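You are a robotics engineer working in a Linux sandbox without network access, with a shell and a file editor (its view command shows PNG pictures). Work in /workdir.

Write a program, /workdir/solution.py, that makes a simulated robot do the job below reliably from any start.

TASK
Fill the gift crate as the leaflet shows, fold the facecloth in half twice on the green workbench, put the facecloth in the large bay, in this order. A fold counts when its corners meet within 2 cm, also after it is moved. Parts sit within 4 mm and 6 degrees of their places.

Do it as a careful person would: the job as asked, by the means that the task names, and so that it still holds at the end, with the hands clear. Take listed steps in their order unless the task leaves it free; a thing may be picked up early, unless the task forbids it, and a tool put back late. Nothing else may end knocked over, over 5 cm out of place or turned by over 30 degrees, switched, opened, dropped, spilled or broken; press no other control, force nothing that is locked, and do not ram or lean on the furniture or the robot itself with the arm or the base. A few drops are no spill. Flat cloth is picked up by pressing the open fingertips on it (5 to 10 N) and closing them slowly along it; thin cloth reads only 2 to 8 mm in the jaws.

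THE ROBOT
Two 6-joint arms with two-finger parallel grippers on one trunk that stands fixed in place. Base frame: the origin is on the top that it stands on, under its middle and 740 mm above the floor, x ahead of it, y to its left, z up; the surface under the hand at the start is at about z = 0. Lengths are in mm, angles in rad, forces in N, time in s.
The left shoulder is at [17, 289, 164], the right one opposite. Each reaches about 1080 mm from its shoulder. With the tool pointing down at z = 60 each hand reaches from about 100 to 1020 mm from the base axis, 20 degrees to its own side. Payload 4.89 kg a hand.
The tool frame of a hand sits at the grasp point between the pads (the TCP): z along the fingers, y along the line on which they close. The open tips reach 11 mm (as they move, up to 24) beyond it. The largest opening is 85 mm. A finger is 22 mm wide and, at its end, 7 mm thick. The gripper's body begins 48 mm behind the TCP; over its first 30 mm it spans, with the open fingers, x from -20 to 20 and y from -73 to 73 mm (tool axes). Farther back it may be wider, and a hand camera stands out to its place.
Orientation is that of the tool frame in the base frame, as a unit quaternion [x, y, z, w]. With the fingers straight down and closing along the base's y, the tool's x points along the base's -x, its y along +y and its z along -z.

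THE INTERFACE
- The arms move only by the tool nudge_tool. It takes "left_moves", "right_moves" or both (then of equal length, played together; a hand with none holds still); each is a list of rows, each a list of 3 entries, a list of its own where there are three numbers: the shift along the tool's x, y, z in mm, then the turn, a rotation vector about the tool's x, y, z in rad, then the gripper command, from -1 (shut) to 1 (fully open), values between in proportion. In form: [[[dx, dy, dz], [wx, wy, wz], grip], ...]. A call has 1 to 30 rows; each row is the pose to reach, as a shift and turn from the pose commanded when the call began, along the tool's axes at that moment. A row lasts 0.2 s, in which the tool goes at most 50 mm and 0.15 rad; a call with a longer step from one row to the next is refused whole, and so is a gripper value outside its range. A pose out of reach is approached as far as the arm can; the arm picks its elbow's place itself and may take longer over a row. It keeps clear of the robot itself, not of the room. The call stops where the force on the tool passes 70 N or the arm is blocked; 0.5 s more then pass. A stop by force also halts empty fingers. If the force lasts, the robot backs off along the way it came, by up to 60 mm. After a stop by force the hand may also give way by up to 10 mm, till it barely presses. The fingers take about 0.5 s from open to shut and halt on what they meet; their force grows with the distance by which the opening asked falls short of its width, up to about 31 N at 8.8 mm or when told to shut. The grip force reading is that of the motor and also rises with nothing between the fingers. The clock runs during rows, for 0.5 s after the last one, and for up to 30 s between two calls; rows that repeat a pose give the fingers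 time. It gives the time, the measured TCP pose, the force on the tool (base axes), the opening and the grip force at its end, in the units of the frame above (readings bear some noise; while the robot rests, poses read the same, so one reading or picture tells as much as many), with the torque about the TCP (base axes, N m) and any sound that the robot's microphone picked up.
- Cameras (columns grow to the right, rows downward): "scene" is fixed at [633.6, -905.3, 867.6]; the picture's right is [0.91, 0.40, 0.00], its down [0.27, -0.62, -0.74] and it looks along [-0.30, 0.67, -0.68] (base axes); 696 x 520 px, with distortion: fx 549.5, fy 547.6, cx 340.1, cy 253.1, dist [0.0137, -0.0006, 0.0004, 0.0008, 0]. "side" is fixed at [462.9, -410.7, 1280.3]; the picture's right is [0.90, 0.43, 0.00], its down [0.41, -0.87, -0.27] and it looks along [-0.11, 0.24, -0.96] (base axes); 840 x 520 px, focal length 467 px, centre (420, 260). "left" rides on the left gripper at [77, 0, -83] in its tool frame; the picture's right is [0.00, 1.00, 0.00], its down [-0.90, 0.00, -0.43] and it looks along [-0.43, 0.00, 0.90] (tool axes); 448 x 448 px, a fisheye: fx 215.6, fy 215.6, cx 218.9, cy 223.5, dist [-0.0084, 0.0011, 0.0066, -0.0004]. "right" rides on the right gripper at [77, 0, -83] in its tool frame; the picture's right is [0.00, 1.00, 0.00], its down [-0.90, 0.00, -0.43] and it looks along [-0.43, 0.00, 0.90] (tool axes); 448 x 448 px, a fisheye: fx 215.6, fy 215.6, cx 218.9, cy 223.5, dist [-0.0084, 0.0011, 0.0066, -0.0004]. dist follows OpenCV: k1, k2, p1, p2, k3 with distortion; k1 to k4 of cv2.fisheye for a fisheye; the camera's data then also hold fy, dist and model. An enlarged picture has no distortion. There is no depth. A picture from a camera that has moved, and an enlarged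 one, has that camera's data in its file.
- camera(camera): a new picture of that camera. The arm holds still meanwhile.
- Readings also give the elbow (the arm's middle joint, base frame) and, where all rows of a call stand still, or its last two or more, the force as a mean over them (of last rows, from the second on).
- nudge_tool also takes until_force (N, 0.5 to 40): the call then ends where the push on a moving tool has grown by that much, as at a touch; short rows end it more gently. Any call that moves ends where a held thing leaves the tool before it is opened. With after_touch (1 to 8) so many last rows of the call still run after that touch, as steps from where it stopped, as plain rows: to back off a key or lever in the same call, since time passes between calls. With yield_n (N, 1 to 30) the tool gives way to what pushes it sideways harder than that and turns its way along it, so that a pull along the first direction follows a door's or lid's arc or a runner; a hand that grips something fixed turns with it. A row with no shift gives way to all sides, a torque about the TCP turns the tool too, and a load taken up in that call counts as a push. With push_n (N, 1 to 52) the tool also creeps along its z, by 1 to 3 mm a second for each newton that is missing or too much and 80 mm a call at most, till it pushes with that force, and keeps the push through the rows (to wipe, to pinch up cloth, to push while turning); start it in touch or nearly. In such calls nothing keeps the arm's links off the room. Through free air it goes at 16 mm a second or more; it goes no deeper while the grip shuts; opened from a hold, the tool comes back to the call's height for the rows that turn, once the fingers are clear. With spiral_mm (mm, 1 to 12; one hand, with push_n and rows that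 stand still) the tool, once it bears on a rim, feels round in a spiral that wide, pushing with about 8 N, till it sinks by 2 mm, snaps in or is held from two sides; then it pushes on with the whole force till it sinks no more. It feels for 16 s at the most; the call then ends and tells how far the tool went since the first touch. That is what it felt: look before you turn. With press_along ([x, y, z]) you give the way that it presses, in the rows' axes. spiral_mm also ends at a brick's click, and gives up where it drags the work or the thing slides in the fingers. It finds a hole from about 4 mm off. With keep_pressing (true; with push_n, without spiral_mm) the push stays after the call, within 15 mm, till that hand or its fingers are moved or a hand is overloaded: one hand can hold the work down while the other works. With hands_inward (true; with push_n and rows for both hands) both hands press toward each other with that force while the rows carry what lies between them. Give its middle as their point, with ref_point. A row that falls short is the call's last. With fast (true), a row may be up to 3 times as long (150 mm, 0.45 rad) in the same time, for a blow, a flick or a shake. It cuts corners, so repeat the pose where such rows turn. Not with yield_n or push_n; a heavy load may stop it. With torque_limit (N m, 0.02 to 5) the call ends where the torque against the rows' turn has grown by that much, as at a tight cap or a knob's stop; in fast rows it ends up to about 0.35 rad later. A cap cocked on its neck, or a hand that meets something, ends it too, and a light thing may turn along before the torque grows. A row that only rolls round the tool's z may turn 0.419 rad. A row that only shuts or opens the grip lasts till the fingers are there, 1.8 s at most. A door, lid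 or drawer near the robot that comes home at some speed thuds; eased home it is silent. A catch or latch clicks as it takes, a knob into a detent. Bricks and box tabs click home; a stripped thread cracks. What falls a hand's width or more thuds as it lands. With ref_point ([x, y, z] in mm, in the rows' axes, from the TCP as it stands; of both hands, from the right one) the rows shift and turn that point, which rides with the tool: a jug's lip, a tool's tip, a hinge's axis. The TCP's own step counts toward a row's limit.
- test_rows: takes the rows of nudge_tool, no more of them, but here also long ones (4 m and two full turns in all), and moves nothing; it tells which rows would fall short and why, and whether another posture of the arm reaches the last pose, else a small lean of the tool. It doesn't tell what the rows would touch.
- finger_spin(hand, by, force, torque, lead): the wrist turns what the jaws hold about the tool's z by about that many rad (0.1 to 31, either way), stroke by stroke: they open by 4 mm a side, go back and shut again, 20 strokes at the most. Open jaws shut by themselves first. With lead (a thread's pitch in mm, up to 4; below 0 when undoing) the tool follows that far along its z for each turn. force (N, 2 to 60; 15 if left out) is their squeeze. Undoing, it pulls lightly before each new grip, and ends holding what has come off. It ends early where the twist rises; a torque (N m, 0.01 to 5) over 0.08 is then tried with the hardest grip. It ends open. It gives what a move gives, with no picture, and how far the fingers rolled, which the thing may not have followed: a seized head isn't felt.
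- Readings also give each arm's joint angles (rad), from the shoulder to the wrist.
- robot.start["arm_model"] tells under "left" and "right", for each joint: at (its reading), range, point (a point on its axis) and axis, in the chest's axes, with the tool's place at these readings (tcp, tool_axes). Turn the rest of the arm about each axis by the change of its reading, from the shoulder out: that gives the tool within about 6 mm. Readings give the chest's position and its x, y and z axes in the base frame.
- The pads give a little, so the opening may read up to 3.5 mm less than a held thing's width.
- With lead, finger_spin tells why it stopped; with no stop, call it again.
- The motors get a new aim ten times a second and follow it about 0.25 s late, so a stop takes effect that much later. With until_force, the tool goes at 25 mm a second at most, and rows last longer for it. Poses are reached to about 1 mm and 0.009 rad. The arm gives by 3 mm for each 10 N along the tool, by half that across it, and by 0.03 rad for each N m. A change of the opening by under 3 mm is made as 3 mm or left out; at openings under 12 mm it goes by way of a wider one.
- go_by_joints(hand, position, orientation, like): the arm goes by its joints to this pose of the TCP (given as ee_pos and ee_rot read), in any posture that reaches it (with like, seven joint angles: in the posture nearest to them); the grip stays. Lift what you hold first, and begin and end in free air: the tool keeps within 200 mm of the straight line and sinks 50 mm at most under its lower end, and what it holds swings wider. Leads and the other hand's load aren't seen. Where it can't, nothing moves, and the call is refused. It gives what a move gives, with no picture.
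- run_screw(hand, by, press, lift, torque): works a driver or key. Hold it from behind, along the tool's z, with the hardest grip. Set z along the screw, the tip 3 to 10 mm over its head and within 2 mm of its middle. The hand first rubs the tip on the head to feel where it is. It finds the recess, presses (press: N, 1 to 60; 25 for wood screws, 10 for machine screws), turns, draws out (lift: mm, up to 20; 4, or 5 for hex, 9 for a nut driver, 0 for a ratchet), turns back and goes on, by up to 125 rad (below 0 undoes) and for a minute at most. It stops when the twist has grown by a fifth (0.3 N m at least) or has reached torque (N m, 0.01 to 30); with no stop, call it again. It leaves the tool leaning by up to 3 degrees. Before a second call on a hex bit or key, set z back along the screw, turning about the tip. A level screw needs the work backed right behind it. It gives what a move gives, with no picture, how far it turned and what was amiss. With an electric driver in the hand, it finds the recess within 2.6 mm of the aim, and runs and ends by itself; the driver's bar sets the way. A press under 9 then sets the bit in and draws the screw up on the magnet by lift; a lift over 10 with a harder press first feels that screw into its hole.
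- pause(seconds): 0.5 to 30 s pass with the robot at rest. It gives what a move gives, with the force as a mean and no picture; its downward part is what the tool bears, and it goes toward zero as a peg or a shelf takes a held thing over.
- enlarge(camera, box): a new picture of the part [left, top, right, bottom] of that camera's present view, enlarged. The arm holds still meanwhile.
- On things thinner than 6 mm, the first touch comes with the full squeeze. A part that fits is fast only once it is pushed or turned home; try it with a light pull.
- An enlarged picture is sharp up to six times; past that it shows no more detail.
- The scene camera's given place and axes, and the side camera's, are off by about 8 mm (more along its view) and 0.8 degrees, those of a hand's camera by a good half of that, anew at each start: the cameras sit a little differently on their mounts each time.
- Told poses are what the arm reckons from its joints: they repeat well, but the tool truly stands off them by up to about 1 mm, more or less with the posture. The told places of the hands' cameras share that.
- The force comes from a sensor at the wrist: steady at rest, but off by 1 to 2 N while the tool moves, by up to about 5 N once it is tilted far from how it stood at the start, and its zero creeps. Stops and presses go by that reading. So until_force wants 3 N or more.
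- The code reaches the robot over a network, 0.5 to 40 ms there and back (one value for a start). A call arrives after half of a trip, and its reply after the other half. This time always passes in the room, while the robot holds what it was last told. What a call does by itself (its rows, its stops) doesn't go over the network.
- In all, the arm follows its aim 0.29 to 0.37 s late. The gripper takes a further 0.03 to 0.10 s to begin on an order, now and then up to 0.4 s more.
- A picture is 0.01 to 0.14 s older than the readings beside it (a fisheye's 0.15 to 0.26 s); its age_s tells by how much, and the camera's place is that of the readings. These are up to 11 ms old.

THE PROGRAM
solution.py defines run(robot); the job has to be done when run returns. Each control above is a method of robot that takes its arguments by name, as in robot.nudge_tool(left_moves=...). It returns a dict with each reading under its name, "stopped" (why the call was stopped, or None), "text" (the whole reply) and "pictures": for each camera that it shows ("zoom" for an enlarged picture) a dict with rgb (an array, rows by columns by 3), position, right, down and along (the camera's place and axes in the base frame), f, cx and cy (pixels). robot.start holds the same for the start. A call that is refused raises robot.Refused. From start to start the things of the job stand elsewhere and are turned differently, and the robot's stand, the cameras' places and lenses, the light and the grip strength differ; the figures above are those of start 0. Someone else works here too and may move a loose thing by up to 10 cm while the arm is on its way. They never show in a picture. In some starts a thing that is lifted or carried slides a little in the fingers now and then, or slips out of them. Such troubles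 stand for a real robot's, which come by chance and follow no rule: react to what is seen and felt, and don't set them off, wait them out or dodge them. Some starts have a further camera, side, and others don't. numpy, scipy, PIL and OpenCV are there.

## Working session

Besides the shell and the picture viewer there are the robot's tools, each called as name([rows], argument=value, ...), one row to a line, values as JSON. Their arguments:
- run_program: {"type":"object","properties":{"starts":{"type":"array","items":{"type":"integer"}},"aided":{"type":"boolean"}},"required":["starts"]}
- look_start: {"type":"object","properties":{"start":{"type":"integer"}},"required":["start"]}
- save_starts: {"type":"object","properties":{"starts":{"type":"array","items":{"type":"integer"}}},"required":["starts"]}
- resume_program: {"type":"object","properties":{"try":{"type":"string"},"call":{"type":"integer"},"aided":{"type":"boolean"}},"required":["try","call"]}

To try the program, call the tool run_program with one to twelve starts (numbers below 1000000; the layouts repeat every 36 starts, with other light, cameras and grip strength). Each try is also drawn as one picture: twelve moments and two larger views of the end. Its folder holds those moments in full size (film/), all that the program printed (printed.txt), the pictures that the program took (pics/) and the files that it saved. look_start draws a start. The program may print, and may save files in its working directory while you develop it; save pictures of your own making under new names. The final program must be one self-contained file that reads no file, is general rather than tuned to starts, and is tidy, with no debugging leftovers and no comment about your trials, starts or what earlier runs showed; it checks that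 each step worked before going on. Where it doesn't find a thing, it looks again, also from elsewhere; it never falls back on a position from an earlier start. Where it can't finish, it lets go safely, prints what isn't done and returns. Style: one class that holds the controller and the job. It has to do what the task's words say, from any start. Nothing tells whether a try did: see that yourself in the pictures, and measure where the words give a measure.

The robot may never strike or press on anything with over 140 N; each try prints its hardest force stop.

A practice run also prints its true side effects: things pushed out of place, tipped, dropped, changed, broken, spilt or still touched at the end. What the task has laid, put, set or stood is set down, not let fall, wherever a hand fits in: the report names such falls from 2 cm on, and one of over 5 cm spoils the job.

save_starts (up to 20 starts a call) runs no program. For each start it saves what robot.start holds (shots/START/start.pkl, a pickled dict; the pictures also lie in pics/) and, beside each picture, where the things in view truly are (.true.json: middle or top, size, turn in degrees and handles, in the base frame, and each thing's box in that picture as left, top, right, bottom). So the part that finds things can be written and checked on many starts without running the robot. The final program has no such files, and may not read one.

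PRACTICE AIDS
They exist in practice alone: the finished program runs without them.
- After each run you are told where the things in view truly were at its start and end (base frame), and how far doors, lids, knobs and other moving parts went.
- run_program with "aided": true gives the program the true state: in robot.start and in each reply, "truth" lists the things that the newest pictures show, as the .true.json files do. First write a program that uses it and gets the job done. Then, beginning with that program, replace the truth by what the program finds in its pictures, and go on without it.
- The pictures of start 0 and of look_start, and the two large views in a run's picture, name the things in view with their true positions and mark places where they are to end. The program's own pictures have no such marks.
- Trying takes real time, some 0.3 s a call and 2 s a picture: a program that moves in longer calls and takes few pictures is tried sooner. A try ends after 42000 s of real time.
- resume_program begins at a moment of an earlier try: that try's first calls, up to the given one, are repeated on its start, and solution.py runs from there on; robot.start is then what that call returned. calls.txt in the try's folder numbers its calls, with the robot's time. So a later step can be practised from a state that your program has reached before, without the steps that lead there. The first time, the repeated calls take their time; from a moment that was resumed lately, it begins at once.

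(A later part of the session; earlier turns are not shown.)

```bash
cd /workdir; cat parts/00_head.py parts/10_motion.py
```

```text
"""Fill the gift crate, fold the facecloth in half twice and lay it in the large bay.

A pose is [x, y, z, lean_x, lean_y, yaw]: the tool points straight down, is turned by yaw
about the vertical and then leant by the level rotation vector (lean_x, lean_y).
Lengths are in mm, angles in rad, forces in N.
"""
import itertools

import cv2
import numpy as np
from scipy import ndimage
from scipy.optimize import least_squares
from scipy.spatial.distance import cdist
from scipy.spatial.transform import Rotation

HANDS = ("left", "right")
UP = np.array([0.0, 0.0, 1.0])
TOOL_DOWN = np.diag([-1.0, 1.0, -1.0])
FULL_GAP = 85.0

MOUNT_SLACK = (5.0, 5.0, 8.0, 0.01, 0.01, 0.01)
SLACK_FREE = (30.0, 30.0, 10.0, 0.2, 0.2, 0.4)
SLACK_NEAR = (5.0, 5.0, 3.0, 0.05, 0.05, 0.1)
SLACK_FIXED = (0.3, 0.3, 0.3, 0.003, 0.003, 0.003)
SLACK_LEVEL = (30.0, 30.0, 0.01, 1e-4, 1e-4, 0.3)
SLACK_RESTING = (10.0, 10.0, 0.2, 0.002, 0.002, 0.2)
SLACK_COARSE = (30.0, 30.0, 5.0, 0.01, 0.01, 0.3)

NAMES = {"long": "long divider", "short": "short divider", "pink": "pink bottle", "teal": "teal flask",
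         "orange": "orange bottle", "purple": "purple jar", "blue": "blue bottle"}

# Hue, its spread and the least saturation.
COLOURS = {"wood": (42.0, 12.5, 0.25), "brown": (20.0, 10.0, 0.28), "orange": (24.0, 9.0, 0.58),
           "bench": (132.0, 34.0, 0.08), "teal": (177.0, 11.0, 0.45), "blue": (218.0, 16.0, 0.4),
           "purple": (272.0, 20.0, 0.3), "pink": (342.0, 20.0, 0.18), "white": (0.0, 180.0, 0.0)}

BOARD_TOP = 8.0
CRATE_HALF = (126.0, 129.0, 20.0)
CRATE_FLOOR, SLOT_TOP, CRATE_RIM = 5.0, 36.5, 40.0
DIVIDERS = {"long": (122.5, 2.0, 18.0), "short": (22.5, 2.0, 18.0)}
# Radius, heights of shoulder and neck, radius of the cap, whole height.
BOTTLES = {"pink": (19.2, 52.0, 62.0, 10.1, 84.0), "teal": (20.0, 71.0, 79.0, 12.0, 96.0),
           "orange": (19.8, 59.5, 67.0, 16.7, 86.0), "purple": (20.5, 39.0, 41.5, 20.3, 56.0),
           "blue": (19.5, 52.0, 61.0, 13.8, 78.0)}
# The leaflet's steps: each part with its place in the crate, x towards the large bay, and its turn.
STEPS = ([("long", -72.0, 0.0, np.pi / 2)] + [("short", -97.0, y, 0.0) for y in (-75.0, -25.0, 25.0, 75.0)]
         + [(kind, -97.0, 50.0 * bay - 100.0, 0.0) for bay, kind in enumerate(("pink", "teal", "orange", "purple", "blue"))])
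LEAFLET_HALF = 210.0
LEAFLET_FACE = ((96.0, 2.0), (-45.0, 265.0))
CLOTH_SIDE = 300.0
# A pinch: the opening it starts with, and how far it lies from the side and from the held edge of the cloth.
PINCH_GAP, PINCH_ASIDE, PINCH_INSET = 50.0, 24.0, 33.0
FOLD_ASIDE, FOLD_INSET = 20.0, 46.0
P = dict(off1=-1.0, gap1=50.0, tilt1=1.0, off2=0.0, side2=0.0, gap2=66.0, tilt2=1.3, reach3=62.0, tilt3=0.26, gap3=78.0, push3=16.0, trim3=0.0)


class Job:
    """The controller of both arms and the job that they do."""

    def __init__(self, robot):
        self.robot = robot
        self.start = robot.start
        self.now = dict(robot.start)
        self.gap = {hand: FULL_GAP for hand in HANDS}
        self.mount = {hand: np.zeros(6) for hand in HANDS}
        self.lens = {hand: self.lens_in_tool(hand) for hand in HANDS}
        self.gain = {hand: np.ones(3) for hand in HANDS}
        self.held = {hand: None for hand in HANDS}
        self.things = {}
        self.bench = np.zeros((0, 2), np.float32)
        self.cloth = None
        self.lane = self.strip = None
        self.seated = []
        self.tried = []
        self.obstacles = {"mast": self.rings([(z, 36.0) for z in np.arange(0.0, 1000.0, 40.0)])[::3]}

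    # ------------------------------------------------------------------ geometry

    @staticmethod
    def turn(vector):
        return Rotation.from_rotvec(vector).as_matrix()

    @staticmethod
    def unit(vector):
        vector = np.asarray(vector, float)
        return vector / max(np.linalg.norm(vector), 1e-9)

    @staticmethod
    def heading(angle):
        return np.array([np.cos(angle), np.sin(angle), 0.0])

    @staticmethod
    def bearing(vector):
        return float(np.arctan2(vector[1], vector[0]))

    @staticmethod
    def wrap(angle, near=0.0, period=2 * np.pi):
        return near + (angle - near + period / 2) % period - period / 2

    @staticmethod
    def at(point, z=None, yaw=0.0, lean=(0.0, 0.0)):
        """A pose at this point, or over it at the height z."""
        return np.array([point[0], point[1], point[2] if z is None else z, lean[0], lean[1], yaw], float)

    @staticmethod
    def shifted(pose, shift):
        return np.asarray(pose, float) + np.r_[shift, 0.0, 0.0, 0.0]

    def near(self, pose, other):
        """The same pose with its yaw changed by whole turns to that of another."""
        return self.at(pose, None, self.wrap(pose[5], other[5]), pose[3:5])

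    def lean_to(self, way, angle):
        """The lean that swings the fingertips towards a level direction."""
        return (np.cross(self.unit([way[0], way[1], 0.0]), UP) * angle)[:2]

    def axes(self, pose):
        return self.turn([pose[3], pose[4], 0.0]) @ self.turn([0.0, 0.0, pose[5]]) @ TOOL_DOWN

    def pose_of(self, hand, point, axes):
        """The pose with these tool axes, its yaw in the range that the wrist has there."""
        swing = np.cross(-UP, axes[:, 2])
        lean = self.unit(swing) * np.arctan2(np.linalg.norm(swing), -axes[2, 2])
        yaw = self.bearing((self.turn(-lean) @ axes @ TOOL_DOWN)[:, 0])
        return self.unwound(hand, self.at(point, None, yaw, lean))

    # ------------------------------------------------------------------ the arms' shape

    @staticmethod
    def other(hand):
        return HANDS[1 - HANDS.index(hand)]

    @staticmethod
    def base(hand):
        return np.array([60.0, 420.0 if hand == "left" else -420.0, 164.0])

    def outward(self, hand, point):
        """The heading of the arm that holds its tool upright at this point."""
        way = np.asarray(point[:2]) - self.base(hand)[:2]
        aside = np.arcsin(134.0 / max(np.linalg.norm(way), 134.0))
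        return self.bearing(way) + (aside if hand == "left" else -aside)

    def twist(self, hand, pose):
        """How far the wrist is rolled from the middle of its range, in the sense of the yaw."""
        axes = self.axes(pose)
        cross = np.cross(axes[:, 2], np.cross(UP, self.heading(self.outward(hand, pose[:3] - 242.0 * axes[:, 2]))))
        return -np.arctan2(cross @ axes[:, 1], -cross @ axes[:, 0])

    def unwound(self, hand, pose):
        """The same pose with its yaw changed by whole turns into the range of the wrist."""
        twist = self.twist(hand, pose)
        return self.at(pose, None, self.wrap(pose[5] - twist, self.outward(hand, pose)) + twist, pose[3:5])

    def posture(self, hand, pose):
        """Joint angles and link capsules of the elbow-up arm at a pose; None if out of reach."""
        side = 1.0 if hand == "right" else -1.0
        axes, base = self.axes(pose), self.base(hand)
        wrist = pose[:3] - 242.0 * axes[:, 2]
        if np.linalg.norm((wrist - base)[:2]) < 150.0:
            return None
        heading = self.outward(hand, wrist)
        ahead = self.heading(heading)
        inward = side * np.cross(UP, ahead)
        cross = side * np.cross(axes[:, 2], inward)
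        if np.linalg.norm(cross) < 0.25:
            return None
        cross = self.unit(cross)
        knuckle = wrist - 100.0 * cross
        forearm_end = knuckle - 127.0 * inward
        out, rise = (forearm_end - base) @ ahead, forearm_end[2] - base[2]
        span = np.hypot(out, rise)
        if not 170.0 < span < 795.0:
            return None
        shoulder_lean = np.arctan2(out, rise) - np.arccos((425.0**2 + span**2 - 392.0**2) / (850.0 * span))
        elbow_bend = np.pi - np.arccos((425.0**2 + 392.0**2 - span**2) / (850.0 * 392.0))
        pitch = shoulder_lean + elbow_bend - np.arctan2(cross @ ahead, cross[2]) + np.pi / 2
        bend = np.arccos(np.clip(axes[:, 2] @ inward, -1.0, 1.0))
        roll = side * np.arctan2(cross @ axes[:, 1], -cross @ axes[:, 0])
        joints = np.array([side * heading, shoulder_lean, 0.0, elbow_bend, pitch, bend, roll])
        limits = np.array(self.start["arm_model"][hand]["range"])
        if np.any((joints < limits[:, 0] + 0.03)[[0, 1, 3, 4, 5, 6]] | (joints > limits[:, 1] - 0.03)[[0, 1, 3, 4, 5, 6]]):
            return None
        shoulder = base + 138.0 * inward
        elbow = shoulder + 425.0 * (np.sin(shoulder_lean) * ahead + np.cos(shoulder_lean) * UP)
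        camera = pose[:3] + axes @ [80.0, 0.0, -98.0]
        links = [(shoulder, elbow, 52.0), (shoulder + 20.0 * inward, base, 62.0), (elbow + 9.0 * inward, elbow - 111.0 * inward, 57.0),
                 (elbow - 131.0 * inward, forearm_end, 41.0), (forearm_end - 20.0 * inward, knuckle + 5.0 * inward, 43.0),
                 (knuckle - 10.0 * cross, wrist + 10.0 * cross, 43.0), (wrist - 20.0 * axes[:, 2], pose[:3] - 115.0 * axes[:, 2], 42.0),
                 (camera, pose[:3] - 125.0 * axes[:, 2], 26.0)]
        return {"joints": joints, "links": links}

    @staticmethod
    def tip_reach(gap):
        """How far the fingertips stand beyond the TCP."""
        return float(np.interp(gap, [0, 20, 43, 60, 75, 85], [24.0, 24.0, 22.0, 19.0, 15.0, 11.0]))

    def hand_boxes(self, gap):
        """The gripper as boxes (middle, half size) in the tool frame."""
        tip, half = self.tip_reach(gap), gap / 2
        boxes = [((0.0, 0.0, -70.0), (20.0, 62.0 + 0.13 * gap, 22.0))]
        for side in (-1.0, 1.0):
            boxes.append(((0.0, side * (half + 3.75), tip - 19.0), (11.0, 3.75, 19.0)))
            boxes.append(((0.0, side * (half + 10.0), tip - 38.0), (14.0, 10.0, 10.0)))
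            boxes.append(((0.0, side * (half + 17.0), tip - 58.0), (19.0, 20.0, 10.0)))
        return boxes

    @staticmethod
    def link_distance(points, a, b):
        along = np.clip((points - a) @ (b - a) / ((b - a) @ (b - a)), 0.0, 1.0)
        return np.linalg.norm(points - a - along[:, None] * (b - a), axis=1)

    def arm_spheres(self, hand, pose, gap, fingers=True):
        """An arm with its gripper as spheres: rows of middle and radius."""
        posture = self.posture(hand, pose)
        links = posture["links"] if posture else []
        spheres = [np.c_[np.linspace(a, b, 2 + int(np.linalg.norm(b - a) / 30)), np.full(2 + int(np.linalg.norm(b - a) / 30), radius)]
                   for a, b, radius in links]
        for y, z, radius in ((gap / 2, 10.0, 14.0), (gap / 2 + 8.0, -20.0, 18.0), (gap / 4 + 28.0, -55.0, 26.0), (20.0, -90.0, 34.0))[0 if fingers else 2:]:
            spheres.append(np.c_[pose[:3] + np.array([[0.0, y, z], [0.0, -y, z]]) @ self.axes(pose).T, [radius] * 2])
        return np.concatenate(spheres)

    @staticmethod
    def spheres_apart(first, second):
        return float((cdist(first[:, :3], second[:, :3]) - first[:, 3:] - second[:, 3]).min())

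    def arms_apart(self, poses, gap=FULL_GAP, fingers=True):
        return self.spheres_apart(*(self.arm_spheres(hand, poses[hand], gap, fingers) for hand in HANDS))

    def clearance(self, hand, pose, gap=FULL_GAP, ignore=(), load=True, only_arm=False):
        """The least distance of arm, gripper and load from the known things and the bench top."""
        posture = self.posture(hand, pose)
        if posture is None:
            return -1000.0
        axes = self.axes(pose)
        least = min(min(a[2], b[2]) - radius for a, b, radius in posture["links"])
        clouds = [cloud for name, cloud in self.obstacles.items() if name not in ignore]
        points = np.concatenate(clouds) if clouds else np.full((1, 3), 1e4)
        for a, b, radius in posture["links"]:
            least = min(least, self.link_distance(points[points[:, 2] > min(a[2], b[2]) - radius - 100.0], a, b)
                        .min(initial=1e4) - radius)
        if only_arm:
            return float(least)
        local = (points[np.linalg.norm(points - pose[:3], axis=1) < 260.0] - pose[:3]) @ axes
        boxes = self.hand_boxes(gap)
        if load and self.held[hand]:
            corners = self.corners(self.held[hand])
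            boxes.append(((corners.max(axis=0) + corners.min(axis=0)) / 2, np.ptp(corners, axis=0) / 2))
        for middle, half in boxes:
            beyond = np.abs(local - middle) - half
            apart = np.linalg.norm(np.maximum(beyond, 0.0), axis=1) + np.minimum(beyond.max(axis=1), 0.0)
            least = min(least, apart.min(initial=1e4))
            if middle[2] < -25.0:
                least = min(least, pose[2] + axes[2] @ middle - np.abs(axes[2]) @ half)
        return float(least)

    def way_clearance(self, hand, path, gap, floor=-np.inf):
        """The least clearance along a path, from the things and from the other arm; it ends early under the floor."""
        other, least = self.other(hand), np.inf
        spheres = self.arm_spheres(other, self.pose(other), self.gap[other])
        for a, b in zip(path, path[1:]):
            for pose in np.linspace(a, b, 2 + int(np.linalg.norm((b - a) * [1, 1, 1, 200, 200, 100]) / 30))[1:]:
                apart = self.spheres_apart(self.arm_spheres(hand, pose, gap), spheres)
                least = min(least, self.clearance(hand, pose, gap), apart - 18.0)
                if least <= floor:
                    return least
        return least

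    def ways(self, hand, here, goal):
        """Paths from one pose to another: up, across and down at first, then by ever other detours."""
        top = max(here[2], goal[2])
        for pull, rise in sorted(itertools.product((0.0, 70.0, 140.0, -80.0), (0.0, 30.0, 70.0, 130.0, 210.0, 300.0)),
                                 key=lambda way: abs(way[0]) + way[1]):
            ends = [self.at(pose, min(top + rise, max(top, 480.0)), pose[5], pose[3:5]) for pose in (here, goal)]
            middle = (ends[0] + ends[1]) / 2
            middle = self.shifted(middle, pull * self.unit((self.base(hand) - middle[:3]) * [1, 1, 0]))
            if min(here[2], goal[2]) > 230.0 and not pull and not rise:
                yield [here, goal]
            yield [here, ends[0], middle, ends[1], goal]
        chance = np.random.default_rng(0)
        for spread in np.linspace(60.0, 220.0, 250):
            vias = [self.shifted(pose, chance.uniform(-spread, spread, 3) + 60.0 * UP) for pose in (here, goal)]
            yield [here, *(self.at(via, max(via[2], 160.0), via[5], via[3:5]) for via in vias), goal]

    def plan_way(self, hand, goal, gap):
        """The first of the ways that keeps clear, or else the clearest, and its clearance."""
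        here, best = self.pose(hand), (-np.inf, [goal])
        wanted = min(28.0, self.clearance(hand, here, gap), self.way_clearance(hand, [goal, goal], gap)) - 4.0
        for number, path in enumerate(self.ways(hand, here, goal)):
            least = self.way_clearance(hand, path, gap, best[0] + 1.0)
            if least > best[0] + 1.0:
                best = (least, [pose for before, pose in zip(path, path[1:]) if np.abs(pose - before).max() > 1e-6] or [goal])
            if best[0] >= wanted or (number >= 24 and best[0] > 12.0):
                break
        return best

    # ------------------------------------------------------------------ moving

    def call(self, name, **arguments):
        reply = getattr(self.robot, name)(**arguments)
        self.now.update(reply)
        return reply

    def tool(self, hand):
        """The measured place and axes of a tool."""
        return np.array(self.now[hand + "_ee_pos"], float), Rotation.from_quat(self.now[hand + "_ee_rot"]).as_matrix()

    def pose(self, hand):
        return self.pose_of(hand, *self.tool(hand))

    def opening(self, hand):
        return self.now[hand + "_finger_gap"]

    def row(self, hand, shift=(0.0, 0.0, 0.0), turn=(0.0, 0.0, 0.0)):
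        return [[float(v) for v in shift], [float(v) for v in turn], float(2.0 * self.gap[hand] / FULL_GAP - 1.0)]

    def drive(self, paths, step=46.0, **options):
        """Lead one or both hands through equally many poses. True if they got to the end."""
        paths = {hand: [np.asarray(pose, float) for pose in path] for hand, path in paths.items()}
        last = {hand: self.pose(hand) for hand in paths}
        for _ in range(40):
            last = {hand: self.near(self.pose(hand), last[hand]) for hand in paths}
            origin = {hand: self.tool(hand) for hand in paths}
            rows = {hand: [] for hand in paths}
            first = next(iter(paths))
            while paths[first] and len(rows[first]) < 30:
                ways = {hand: path[0] - last[hand] for hand, path in paths.items()}
                count = max(1, int(np.ceil(max(max(np.linalg.norm(way[:3]) / step,
                                                   (np.linalg.norm(way[3:5]) + abs(way[5])) / min(0.135, step / 110))
                                               for way in ways.values()))))
                for hand, (place, axes) in origin.items():
                    last[hand] = last[hand] + ways[hand] / count
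                    turn = Rotation.from_matrix(axes.T @ self.axes(last[hand])).as_rotvec()
                    rows[hand].append(self.row(hand, axes.T @ (last[hand][:3] - place), turn))
                    if count == 1:
                        paths[hand].pop(0)
                if max(np.linalg.norm(made[-1][1]) for made in rows.values()) > 2.3:
                    break
            if self.call("nudge_tool", **{hand + "_moves": made for hand, made in rows.items()}, **options)["stopped"]:
                return False
            if any(np.linalg.norm(self.tool(hand)[0] - last[hand][:3]) > 12.0 for hand in paths):
                self.now["stopped"] = "it cannot get there"
                return False
            if not paths[first]:
                return True
        return False

    def move(self, hand, *path, gap=None, **options):
        if gap is not None:
            self.gap[hand] = float(gap)
        return self.drive({hand: path}, **options)

    def set_gap(self, hands, gap, rows=1, **options):
        """Open or shut one or both grippers where they stand; more rows make it slower."""
        moves = {}
        for hand in [hands] if isinstance(hands, str) else hands:
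            moves[hand + "_moves"] = []
            for between in np.linspace(self.gap[hand], gap, rows + 1)[1:]:
                self.gap[hand] = float(between)
                moves[hand + "_moves"].append(self.row(hand))
        return self.call("nudge_tool", **moves, **options)

    def go(self, hand, *path, **options):
        if not self.move(hand, *path, **options):
            raise RuntimeError(f"the {hand} arm was stopped: {self.now['stopped']}")

    def go_exactly(self, hand, goal, **options):
        for _ in range(3):
            self.go(hand, goal, **options)
            if np.abs((self.pose(hand) - goal) * [1, 1, 0.5, 60, 60, 120]).max() < 0.15:
                break

    def travel(self, hand, goal, gap=None):
        """Go to a pose by a way that keeps clear of everything known; an empty other hand makes room."""
        goal = self.unwound(hand, goal)
        widest = max(self.gap[hand], gap or 0.0)
        least, path = self.plan_way(hand, goal, widest)
        if least < 10.0 and not self.held[self.other(hand)] and not self.parked(self.other(hand)) and not self.parked(hand, goal):
            self.park(self.other(hand))
            least, path = self.plan_way(hand, goal, widest)
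        if least < -4.0:
            raise RuntimeError(f"no clear way for the {hand} arm")
        self.go(hand, *path, gap=gap, step=36.0 if self.held[hand] else 46.0)

    def home(self, hand):
        """A pose out of the way: as far to the arm's own side as the things there allow."""
        side = 1.0 if hand == "left" else -1.0
        poses = [self.at(self.base(hand) + 430.0 * self.heading(-side * angle), 420.0) for angle in (-0.1, 0.1, 0.3, 0.5, 0.7)]
        return max(poses, key=lambda pose: min(self.clearance(hand, pose, only_arm=True), 35.0))

    def parked(self, hand, pose=None):
        return np.linalg.norm((self.pose(hand) if pose is None else pose)[:3] - self.home(hand)[:3]) < 30.0

    def park(self, hand):
        if not self.parked(hand):
            self.travel(hand, self.home(hand))

    def right_arms(self):
        """Bring an arm that stands in another posture into the one with the elbow up."""
        for hand in HANDS:
            posture = self.posture(hand, self.pose(hand))
            if posture is None or np.abs(posture["joints"] - self.now[hand + "_joint angles"]).max() > 0.4:
                self.call("go_by_joints", hand=hand, position=self.home(hand)[:3].tolist(), orientation=[0, 1, 0, 0],
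                          like=self.posture(hand, self.home(hand))["joints"].tolist())
```

```bash
cd /workdir; cat parts/40_cloth.py
```

```text
    # ------------------------------------------------------------------ seeing the cloth

    def find_cloth(self):
        """The middle of the cloth, searched for from one place after another."""
        for eye in ((480.0, 330.0), (560.0, 150.0), (420.0, 520.0), (520.0, -80.0)):
            self.travel("left", self.over("left", eye, 540.0, 0.0, 0.3), gap=FULL_GAP)
            view = self.look("left")
            self.widen_bench(view)
            for pixels in self.blobs(view, "pink", 7000.0, 150000.0):
                return self.on_level(view, pixels.mean(axis=0), 10.0) * [1.0, 1.0, 0.0]
        raise RuntimeError("the facecloth was not found")

    def cloth_outline(self, view, level):
        """The outline of the cloth on a level, anticlockwise in steps of 2 mm; None unless the view shows all of it."""
        pink = cv2.resize(self.shade(view, "pink"), None, fx=2, fy=2, interpolation=cv2.INTER_LINEAR) > 0.5
        contours = cv2.findContours(cv2.morphologyEx(pink.astype(np.uint8), cv2.MORPH_OPEN, np.ones((3, 3))),
                                    cv2.RETR_EXTERNAL, cv2.CHAIN_APPROX_NONE)[0]
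        if not contours:
            return None
        outline = self.on_level(view, (max(contours, key=cv2.contourArea)[:, 0] - 0.5) / 2, level)
        area = cv2.contourArea(outline[:, :2].astype(np.float32), True)
        if abs(area) < 7000.0 or not self.visible(view, outline).all():
            return None
        outline = ndimage.gaussian_filter1d(outline[::int(np.sign(area))], 1.5, axis=0, mode="wrap") * [1.0, 1.0, 0.0]
        closed = np.r_[outline, outline[:1]]
        run = np.r_[0.0, np.cumsum(np.linalg.norm(np.diff(closed, axis=0), axis=1))]
        return np.stack([np.interp(np.arange(0.0, run[-1], 2.0), run, column) for column in closed.T], axis=1)

    def see_cloth(self, half=230.0, level=4.0):
        """Look at the cloth from above and give its outline."""
        for _ in range(4):
            middle = self.find_cloth() if self.cloth is None else self.cloth
            eyes = [middle + [x, 0.0, z] for z in (500.0, 440.0) for x in (0.0, -60.0, 60.0, -120.0)]
            views = self.look_from("left", eyes, self.patch(middle, half, half), 0.0)
            outline = self.cloth_outline(views[0], level) if views else None
            self.cloth = None if outline is None else (outline.min(axis=0) + outline.max(axis=0)) / 2
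            if outline is not None and np.linalg.norm(self.cloth - middle) < 70.0:
                return outline
            half = 270.0
        raise RuntimeError("the facecloth cannot be made out")

    def tip(self, outline, index):
        """An outline at one of its places: the lines to both sides, and how much it looks like a corner of the cloth."""
        sides, crookedness = {}, 0.0
        for sense in (1, -1):
            points = outline[(index + sense * np.arange(3, 24)) % len(outline)]
            way = np.linalg.svd(points - points.mean(axis=0), full_matrices=False)[2][0]
            sides[sense] = way * np.sign(way @ (points[-1] - points[0]))
            crookedness += np.std(points @ np.cross(UP, way))
        angle = (self.bearing(sides[-1]) - self.bearing(sides[1])) % (2 * np.pi)
        return {"index": index, "point": outline[index], "sides": sides, "angle": angle,
                "merit": -abs(angle - np.pi / 2) - 0.3 * crookedness}

    @staticmethod
    def inner_angles(outline):
        angles = 0.0
        for steps in (6, 14):
            ahead, behind = np.roll(outline, -steps, axis=0) - outline, np.roll(outline, steps, axis=0) - outline
            angles = angles + (np.arctan2(behind[:, 1], behind[:, 0]) - np.arctan2(ahead[:, 1], ahead[:, 0])) % (2 * np.pi) / 2
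        return angles

    def cloth_tips(self, outline):
        """The pointed places of an outline, the likeliest corner first."""
        angles = self.inner_angles(outline)
        indices = np.flatnonzero((angles == ndimage.minimum_filter1d(angles, 21, mode="wrap")) & (angles < 2.45))
        return sorted((self.tip(outline, index) for index in indices), key=lambda tip: -tip["merit"])

    def neighbours(self, outline):
        """Pairs of places that may be the two ends of one edge, the likeliest first; the outline runs from the one to the other.

        A hem that lies free is as long as the cloth is wide, and has no notch where other folds come over it.
        """
        tips, pairs, notches = self.cloth_tips(outline), [], np.maximum(self.inner_angles(outline) - np.pi - 0.2, 0.0)
        ends = list(itertools.permutations(tips, 2))
        ends += [(tip, self.tip(outline, (tip["index"] + sense * 125) % len(outline)))[::sense] for tip in tips[:2] for sense in (1, -1)]
        for first, second in ends:
            steps = np.arange(1 + (second["index"] - first["index"]) % len(outline))
            if 130.0 < np.linalg.norm(second["point"] - first["point"]) < CLOTH_SIDE + 25.0:
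                worse, better = sorted((first["merit"], second["merit"]))
                pairs.append((0.7 * worse + 1.5 * better - abs(2.0 * len(steps) - CLOTH_SIDE) / 70.0
                              - 2.0 * notches[(first["index"] + steps) % len(outline)].max(), first, second))
        return [pair[1:] for pair in sorted(pairs, key=lambda pair: -pair[0])]

    @staticmethod
    def rectangle(outline):
        """The places where an outline comes nearest to the corners of its bounding rectangle, and how well it fills them."""
        points = outline[:, :2].astype(np.float32)
        frame = cv2.minAreaRect(points)
        indices = np.sort(cdist(cv2.boxPoints(frame), points).argmin(axis=1))
        return indices, cv2.contourArea(points) / np.prod(frame[1])

    # ------------------------------------------------------------------ handling the cloth with both hands

    def pinch_place(self, tip, sense):
        """Where the fingers pinch near a tip, and the way along the held edge, which leaves the tip in this sense."""
        along = tip["sides"][sense]
        inward = self.turn(UP * sense * np.arctan2(PINCH_INSET, PINCH_ASIDE) * min(tip["angle"] / (np.pi / 2), 1.0)) @ along
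        return tip["point"] + np.hypot(PINCH_ASIDE, PINCH_INSET) * inward, along

    def pinch_pose(self, hand, place, along, lean, flip=0):
        """The pose with the shut fingertips at a place, closing across a way."""
        return self.unwound(hand, self.backed(self.at(place, None, self.bearing(along) + flip * np.pi, lean), self.tip_reach(0.0)))

    def leans(self, hand, place, along, free):
        """The leans that a hand may take: to pinch, or where its tilt is not free, only such as keep its fingertips level."""
        leans = [np.zeros(2)] + [self.lean_to(along, angle) for angle in (0.15, -0.15, 0.3, -0.3, 0.45, -0.45, 0.6, -0.6)]
        if free and place[2] > 50.0:
            leans += [self.lean_to(place - self.base(hand), angle) for angle in (0.15, 0.3, 0.45, 0.6)]
        if free and place[2] > 0.0:
            leans += [lean + self.lean_to(np.cross(UP, along), tilt) for lean in leans[:7] for tilt in (0.25, -0.25)]
        return leans

    def stance(self, places, flips):
        """Poses of the hands for these places, ways and tilts, leant as little as will do; None if no lean helps."""
        options = [[(lean @ lean, hand, self.pinch_pose(hand, place, along, lean + tilt, flips[hand]), {}) for lean in self.leans(hand, place, along, not tilt.any())]
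                   for hand, (place, along, tilt) in places.items()]
        for choice in sorted(itertools.product(*options), key=lambda choice: sum(option[0] for option in choice)):
            for _, hand, pose, known in choice:
                if not known:
                    known.update(clear=self.clearance(hand, pose, PINCH_GAP - 8.0) > 5.0, arm=self.arm_spheres(hand, pose, PINCH_GAP))
            if all(option[3]["clear"] for option in choice) and (len(choice) < 2 or self.spheres_apart(choice[0][3]["arm"], choice[1][3]["arm"]) > 32.0):
                return {hand: pose for _, hand, pose, _ in choice}
        return None

    def stances(self, stations, flips):
        """The stances at a row of stations; None unless they and the ways between them are clear."""
        found = []
        for places in stations:
            found.append(self.stance(places, flips))
            if found[-1] is None:
                return None
        for before, after in zip(found, found[1:]):
            if any(abs(after[hand][5] - pose[5]) > np.pi for hand, pose in before.items()):
                return None
            for share in (0.25, 0.5, 0.75):
                poses = {hand: pose + share * (after[hand] - pose) for hand, pose in before.items()}
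                if (min(self.clearance(hand, pose, PINCH_GAP - 8.0) for hand, pose in poses.items()) < 2.0
                        or (len(poses) > 1 and self.arms_apart(poses, PINCH_GAP) < 24.0)):
                    return None
        return found

    def edge(self, corners):
        """The edge from one corner to the next, as its middle and heading; ahead of it, to its left, lies the cloth."""
        return np.r_[(corners[0][:2] + corners[1][:2]) / 2, self.bearing(corners[1] - corners[0])]

    def by_edge(self, edge, along=0.0, ahead=0.0, height=0.0):
        return np.r_[edge[:2], height] + along * self.heading(edge[2]) + ahead * self.heading(edge[2] + np.pi / 2)

    def moved_edge(self, edge, along=0.0, ahead=0.0, turn=0.0):
        return np.r_[self.by_edge(edge, along, ahead)[:2], edge[2] + turn]

    def blend(self, first, second, share):
        return first + share * (np.r_[second[:2], self.wrap(second[2], first[2])] - first)

    def station(self, offsets, edge, ahead, height, tilt=0.0):
        """The places of hands at these offsets along an edge, so far ahead of it and above it, with the fingertips swung ahead by the tilt."""
        return {hand: (self.by_edge(edge, offset, ahead, height), -np.copysign(1.0, offset) * self.heading(edge[2]),
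                       self.lean_to(self.heading(edge[2] + np.pi / 2), tilt)) for hand, offset in offsets.items()}

    def plan_lead(self, stations):
        """Stances for a row of stations, with the hands turned whichever way round leans them least; None if there are none."""
        plans = [self.stances(stations, dict(zip(stations[0], flips))) for flips in itertools.product((0, 1), repeat=len(stations[0]))]
        return min(filter(None, plans), default=None,
                   key=lambda stances: sum(np.linalg.norm(pose[3:5]) for stance in stances for pose in stance.values()))

    def station_room(self, places):
        """The room of both arms at a station, with the leans that suit best."""
        options = []
        for hand, (place, along, tilt) in places.items():
            poses = {lean: self.pinch_pose(hand, place, along, tilt + self.lean_to(along, lean)) for lean in (0.0, 0.2, 0.45)}
            options.append([(self.clearance(hand, pose, PINCH_GAP), lean, self.arm_spheres(hand, pose, PINCH_GAP)) for lean, pose in poses.items()])
        return max(min(left[0], right[0], self.spheres_apart(left[2], right[2]) - 25.0) - 10.0 * (left[1] + right[1])
                   if min(left[0], right[0]) > -50.0 else -100.0 for left, right in itertools.product(*options))

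    def lines(self, depth, margin, stations):
        """Lines on the left of the crate beside which cloth of this depth lies free, the handiest for these stations first."""
        others = np.r_[self.obstacles["crate"][::3], self.obstacles["leaflet"][:29], self.rings([(0.0, 110.0)]) + self.base("left")]
        half, options = np.array([CLOTH_SIDE / 2, depth / 2]), []
        for x, angle in itertools.product(np.arange(380.0, 560.0, 20.0), (0.0, -0.2, -0.4, -0.6, -0.8)):
            axes, free = self.turn(UP * angle), []
            for y in np.arange(130.0, 340.0, 5.0):
                line = np.array([x, self.things["crate"]["place"][1] + y, angle])
                middle = self.by_edge(line, 0.0, depth / 2)
                room = min(self.bench_room(middle + self.patch(0.0, *half) @ axes.T), (np.abs((others - middle) @ axes)[:, :2] - half).max(axis=1).min())
                free += [(room, line)] * bool(room > margin)
            for room, line in free[:7:3]:
                room = min(room - 10.0, 25.0)
                for places in stations(line):
                    room = min(room, self.station_room(places)) if room > -15.0 else room
                options.append((room - np.linalg.norm(line[:2] - self.base("right")[:2]) / 40.0, line))
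        return [line for _, line in sorted(options, key=lambda option: -option[0])]

    def lane_station(self, lane, width, along, height):
        """Both hands across the lane, the right one near its edge."""
        return self.station({"left": width, "right": -0.0}, self.moved_edge(lane, along, PINCH_ASIDE, np.pi / 2), 0.0, height)

    def spread_path(self, lane, width):
        """Stations that hang the cloth over the near end of the lane and draw it down along that."""
        length = CLOTH_SIDE - PINCH_INSET - PINCH_GAP / 2
        path = ((-CLOTH_SIDE / 2 - 25.0, length + 50.0), (-CLOTH_SIDE / 2 - 20.0, length - 5.0), (50.0, 30.0), (length - CLOTH_SIDE / 2, 10.0))
        return [self.lane_station(lane, width, along, height) for along, height in path]

    def choose_places(self):
        """Choose the lane in which the cloth is spread and the line along which it is folded."""
        width, half = CLOTH_SIDE - 2 * PINCH_ASIDE, CLOTH_SIDE / 2
        lanes = self.lines(CLOTH_SIDE, 15.0, lambda line: self.spread_path(line, width)[::-1] + [
            self.lane_station(line, width, FOLD_INSET - half - 10.0, height) for height in (0.0, 90.0)])
        if not lanes:
            raise RuntimeError("there is no room on the bench to fold the facecloth")
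        self.lane = lanes[0]

    def lead(self, stances, step=22.0):
        paths = {hand: [self.pose(hand)] for hand in stances[0]}
        for stance, (hand, path) in itertools.product(stances, paths.items()):
            path.append(self.near(stance[hand], path[-1]))
        if not self.drive({hand: path[1:] for hand, path in paths.items()}, step=step):
            raise RuntimeError(f"the arms were stopped: {self.now['stopped']}")

    def carry(self, stances, step=22.0):
        self.lead(stances, step)
        if any(self.opening(hand) < 1.0 for hand in stances[0]):
            raise RuntimeError("the fingers do not hold the facecloth")

    def moved(self, stance, shift):
        return {hand: self.shifted(pose, shift) for hand, pose in stance.items()}

    def come_over(self, high, gap):
        for hand in high:
            self.travel(hand, high[hand], gap=gap)

    def touch(self, low):
        """Bring the open fingertips down on the cloth."""
        self.lead([self.moved(low, UP * 30.0)], 30.0)
        for hand, pose in low.items():
            self.move(hand, self.near(self.shifted(pose, -UP * 12.0), self.pose(hand)), step=4.0, until_force=4.0)

    def pinch(self, low):
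        """Press the open fingertips on the cloth and shut them slowly."""
        self.touch(low)
        self.set_gap(list(low), 0.0, rows=5, push_n=7.0)

    def work_jaws(self, hands, gap, still, push):
        """Open or shut the fingers slowly while they press on the cloth; the finger on one side stays where it is."""
        moves, first = {hand + "_moves": [] for hand in hands}, dict(self.gap)
        for share, hand in itertools.product(np.arange(-3, 13) / 8, hands):
            self.gap[hand] = first[hand] + (gap - first[hand]) * float(np.clip(share - 0.125, 0.0, 1.0))
            shift = np.sign(self.tool(hand)[1][:, 1] @ still) * (first[hand] - gap) / 2
            moves[hand + "_moves"].append(self.row(hand, (0.0, np.clip(share, 0.0, 1.0) * shift, 0.0)))
        if self.call("nudge_tool", **moves, push_n=push)["stopped"]:
            self.set_gap(hands, gap, rows=2)

    def rise(self, hands):
        self.lead([{hand: self.shifted(self.pose(hand), UP * rise) for hand in hands} for rise in (30.0, 110.0)], 25.0)

    def stand_by(self):
        """Take the right arm out of the view of the cloth."""
        self.park("right")

    def spread(self, outline):
        """Lift the cloth by what seems an edge, pull that straight, and draw the cloth down in the lane."""
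        across = self.heading(self.lane[2] + np.pi / 2)
        for first, second in self.neighbours(outline)[:4]:
            places = (self.pinch_place(first, 1), self.pinch_place(second, -1))
            width = np.linalg.norm(places[0][0] - places[1][0])
            grips = dict(zip(HANDS[::-1 if (places[1][0] - places[0][0]) @ across > 0.0 else 1], places))
            start = [{hand: (grips[hand][0] + UP * height, grips[hand][1], np.zeros(2)) for hand in HANDS} for height in (0.0, 90.0)]
            stances = self.plan_lead(start + self.spread_path(self.lane, width))
            if stances:
                break
        else:
            raise RuntimeError("the hands cannot both reach the facecloth")
        self.come_over(stances[1], PINCH_GAP)
        self.pinch(stances[0])
        self.carry(stances[1:2])
        self.carry(stances[2:3])
        pose = self.pose("left")
        self.move("left", self.shifted(pose, (380.0 - width) * across), step=5.0, until_force=4.0)
        wider = self.pose("left")[:3] - pose[:3] - 6.0 * across
        self.lead([dict(stance, left=self.shifted(stance["left"], wider)) for stance in stances[2:]])
        self.set_gap(HANDS, PINCH_GAP + 8.0, rows=4)
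        self.rise(HANDS)
        self.cloth = self.by_edge(self.lane, 0.0, CLOTH_SIDE / 2)

    def corner_near(self, view, guess, outward, level=4.0):
        """The outermost point of the cloth in a level direction, near a guess; None if no corner is seen there."""
        span = np.arange(-55.0, 56.0)
        points = guess + np.stack(np.broadcast_arrays(span[:, None], span[None, :], level), axis=-1)
        pink = ndimage.binary_opening(self.sample(self.shade(view, "pink"), self.project(view, points)) > 0.5, np.ones((3, 3)))
        if not 0.02 < pink.mean() < 0.75:
            return None
        corner = points[pink][np.argsort(points[pink] @ outward)[-8:]].mean(axis=0) * [1.0, 1.0, 0.0]
        return corner if np.abs(corner - guess).max() < 50.0 and self.visible(view, corner + self.patch(0.0, 8.0, 8.0)).all() else None

    def see_ends(self, hands, corners, level=4.0):
        """The ends of an edge of the cloth, each as the nearest of these hands sees it near a guess."""
        edge, ends = self.edge(corners), []
        for corner, sign in zip(corners, (-1.0, 1.0)):
            hand = min(hands, key=lambda hand: np.linalg.norm((self.pose(hand)[:3] - corner)[:2]))
            ends.append(self.corner_near(self.look(hand, corner, 60.0), corner, self.by_edge(edge, sign, -1.0) - self.by_edge(edge), level))
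        return ends

    def home_in(self, stance, corners, level=4.0):
        """A stance at an edge, set right by where the hands over it see its ends."""
        ends = self.see_ends(stance, corners[:2], level)
        self.report("ends", corners[:2], ends)
        errors = [np.zeros(3) if end is None else end - corner for end, corner in zip(ends, corners)]
        if all(end is None for end in ends) or np.linalg.norm(errors, axis=1).max() > 20.0:
            raise RuntimeError("the facecloth does not lie as it did")
        nearest = {hand: cdist([pose[:3]], corners[:2]).argmin() for hand, pose in stance.items()}
        return {hand: self.shifted(pose, errors[nearest[hand]] * (len(stance) > 1)) for hand, pose in stance.items()}

    def scoop(self, low, high, corners, gap, push, level):
        """Take an edge by its faces: the inner fingertip holds the cloth down while the outer one turns the edge up against it."""
        forward = self.heading(self.edge(corners)[2] + np.pi / 2)
        low, high = [{hand: self.shifted(pose, -self.axes(pose)[:, 1] * np.copysign(gap / 2, self.axes(pose)[:, 1] @ forward))
                      for hand, pose in stance.items()} for stance in (low, high)]
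        self.come_over(high, gap)
        self.touch(self.home_in(low, corners, level))
        self.work_jaws(list(low), 0.0, forward, push)

    def lay_down(self, stances, way, gap=34.0):
        """Set a held edge down, open the fingers and draw them off in the way that the edge is to fall."""
        self.carry(stances, 12.0)
        self.set_gap(list(stances[0]), gap, rows=3)
        self.lead([{hand: self.shifted(self.pose(hand), out * way + rise * UP) for hand in stances[0]} for out, rise in ((22.0, 14.0), (26.0, 90.0))], 16.0)

    def plan_fold(self, crease, offsets, line, gap, tilt, low):
        """Stances that pinch the cloth on the line of a crease, lift it till its halves hang together, and draw them down from a line.

        Layers shift against each other by as much as they are bent, so the hands tilt towards the way that the cloth will lie.
        """
        length = CLOTH_SIDE / 2 - gap / 2 + 5.0
        path = [(crease, 0.0, 0.0), (crease, 0.0, 90.0), (crease, 0.0, length + 25.0), (line, -25.0, length + 35.0, -tilt), (line, -20.0, length + 10.0, -tilt),
                (line, 0.42 * length, 0.8 * length, -tilt), (line, 0.75 * length, 0.52 * length, -tilt), (line, length - 4.0, low, -min(0.7 * tilt, 0.8))]
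        return self.plan_lead([self.station(offsets, *stop) for stop in path])

    def fold(self, stances, gap, opening, corners=None):
        self.come_over(stances[1], gap)
        low = stances[0] if corners is None else self.home_in(stances[0], corners)
        self.pinch(low)
        self.carry([self.moved(low, UP * 90.0)], 16.0)
        self.carry(stances[2:4], 16.0)
        self.carry(stances[4:6], 14.0)
        self.carry(stances[6:], 14.0)
        self.set_gap(list(low), opening, rows=3)
        self.lead([{hand: self.shifted(self.backed(self.pose(hand), back), UP * rise) for hand in low} for back, rise in ((35.0, 0.0), (45.0, 70.0))], 16.0)

    def plan_first_fold(self, corners):
        half = np.linalg.norm(corners[1] - corners[0]) / 2 - PINCH_ASIDE
        crease = self.moved_edge(self.edge(corners), 0.0, CLOTH_SIDE / 2 - P["off1"])
        line = self.moved_edge(self.lane, -140.0, CLOTH_SIDE / 2 + 5.0, -np.pi / 2)
        for tilt in np.arange(P["tilt1"], 0.1, -0.2):
            stances = self.plan_fold(crease, {"left": -half, "right": half}, line, P["gap1"], tilt, 20.0)
            if stances:
                return stances
        return None

    def plan_second_fold(self, outline, corners):
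        hem = self.edge(corners)
        local = (outline - self.by_edge(hem)) @ self.turn(UP * hem[2])
        width = np.median(local[(np.abs(local[:, 0]) < 60.0) & (local[:, 1] > 70.0), 1])
        sides = local[np.abs(local[:, 1] - width / 2) < 30.0, 0]
        middle = (np.median(sides[sides > 0.0]) + np.median(sides[sides < 0.0])) / 2
        crease = self.moved_edge(hem, middle - P["off2"], width / 2 + P["side2"], np.pi / 2)
        for tilt in np.arange(P["tilt2"], 0.6, -0.2):
            stances = self.plan_fold(crease, {"left": 0.0}, self.moved_edge(self.lane, 0.0, 90.0), P["gap2"], tilt, 26.0)
            if stances:
                return stances
        return None

    def put_away(self, corners):
        """Lift the folded cloth by the crease between its first two corners and draw it down into the large bay."""
        crate, start, reach, tilt = self.things["crate"], self.edge(corners), P["reach3"], P["tilt3"]
        end = np.r_[self.placed(crate, [27.0, 80.0, 0.0])[:2], self.bearing(-crate["axes"][:, 0])]
        hanging = CLOTH_SIDE / 2 - reach + CRATE_FLOOR
        path = [(start, reach, 0.0, tilt), (start, reach, 90.0, tilt), (start, reach + 10.0, 70.0, tilt), (start, reach + 40.0, hanging + 80.0),
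                (self.blend(start, end, 0.5), 110.0, hanging + 110.0), (end, 165.0, hanging + 110.0), (end, 165.0, hanging + 14.0, tilt / 2 + P["trim3"]), (end, 95.0, hanging - 18.0, tilt + P["trim3"]),
                (end, reach + 18.0, 62.0, tilt + P["trim3"]), (end, reach, CRATE_FLOOR + 23.0, tilt)]
        stances = self.plan_lead([self.station({"left": 0.0}, *stop) for stop in path])
        if stances is None:
            raise RuntimeError("the hand cannot take the facecloth to the crate")
        self.scoop(*stances[:2], corners, P["gap3"], P["push3"], 15.0)
        self.carry(stances[2:3], 16.0)
        self.carry(stances[3:6], 16.0)
        self.carry(stances[6:7], 12.0)
        self.carry(stances[7:9], 12.0)
        self.lay_down(stances[9:], crate["axes"][:, 1] * 0.5, 44.0)
        self.cloth = self.placed(crate, [27.0, 10.0, 0.0])
```

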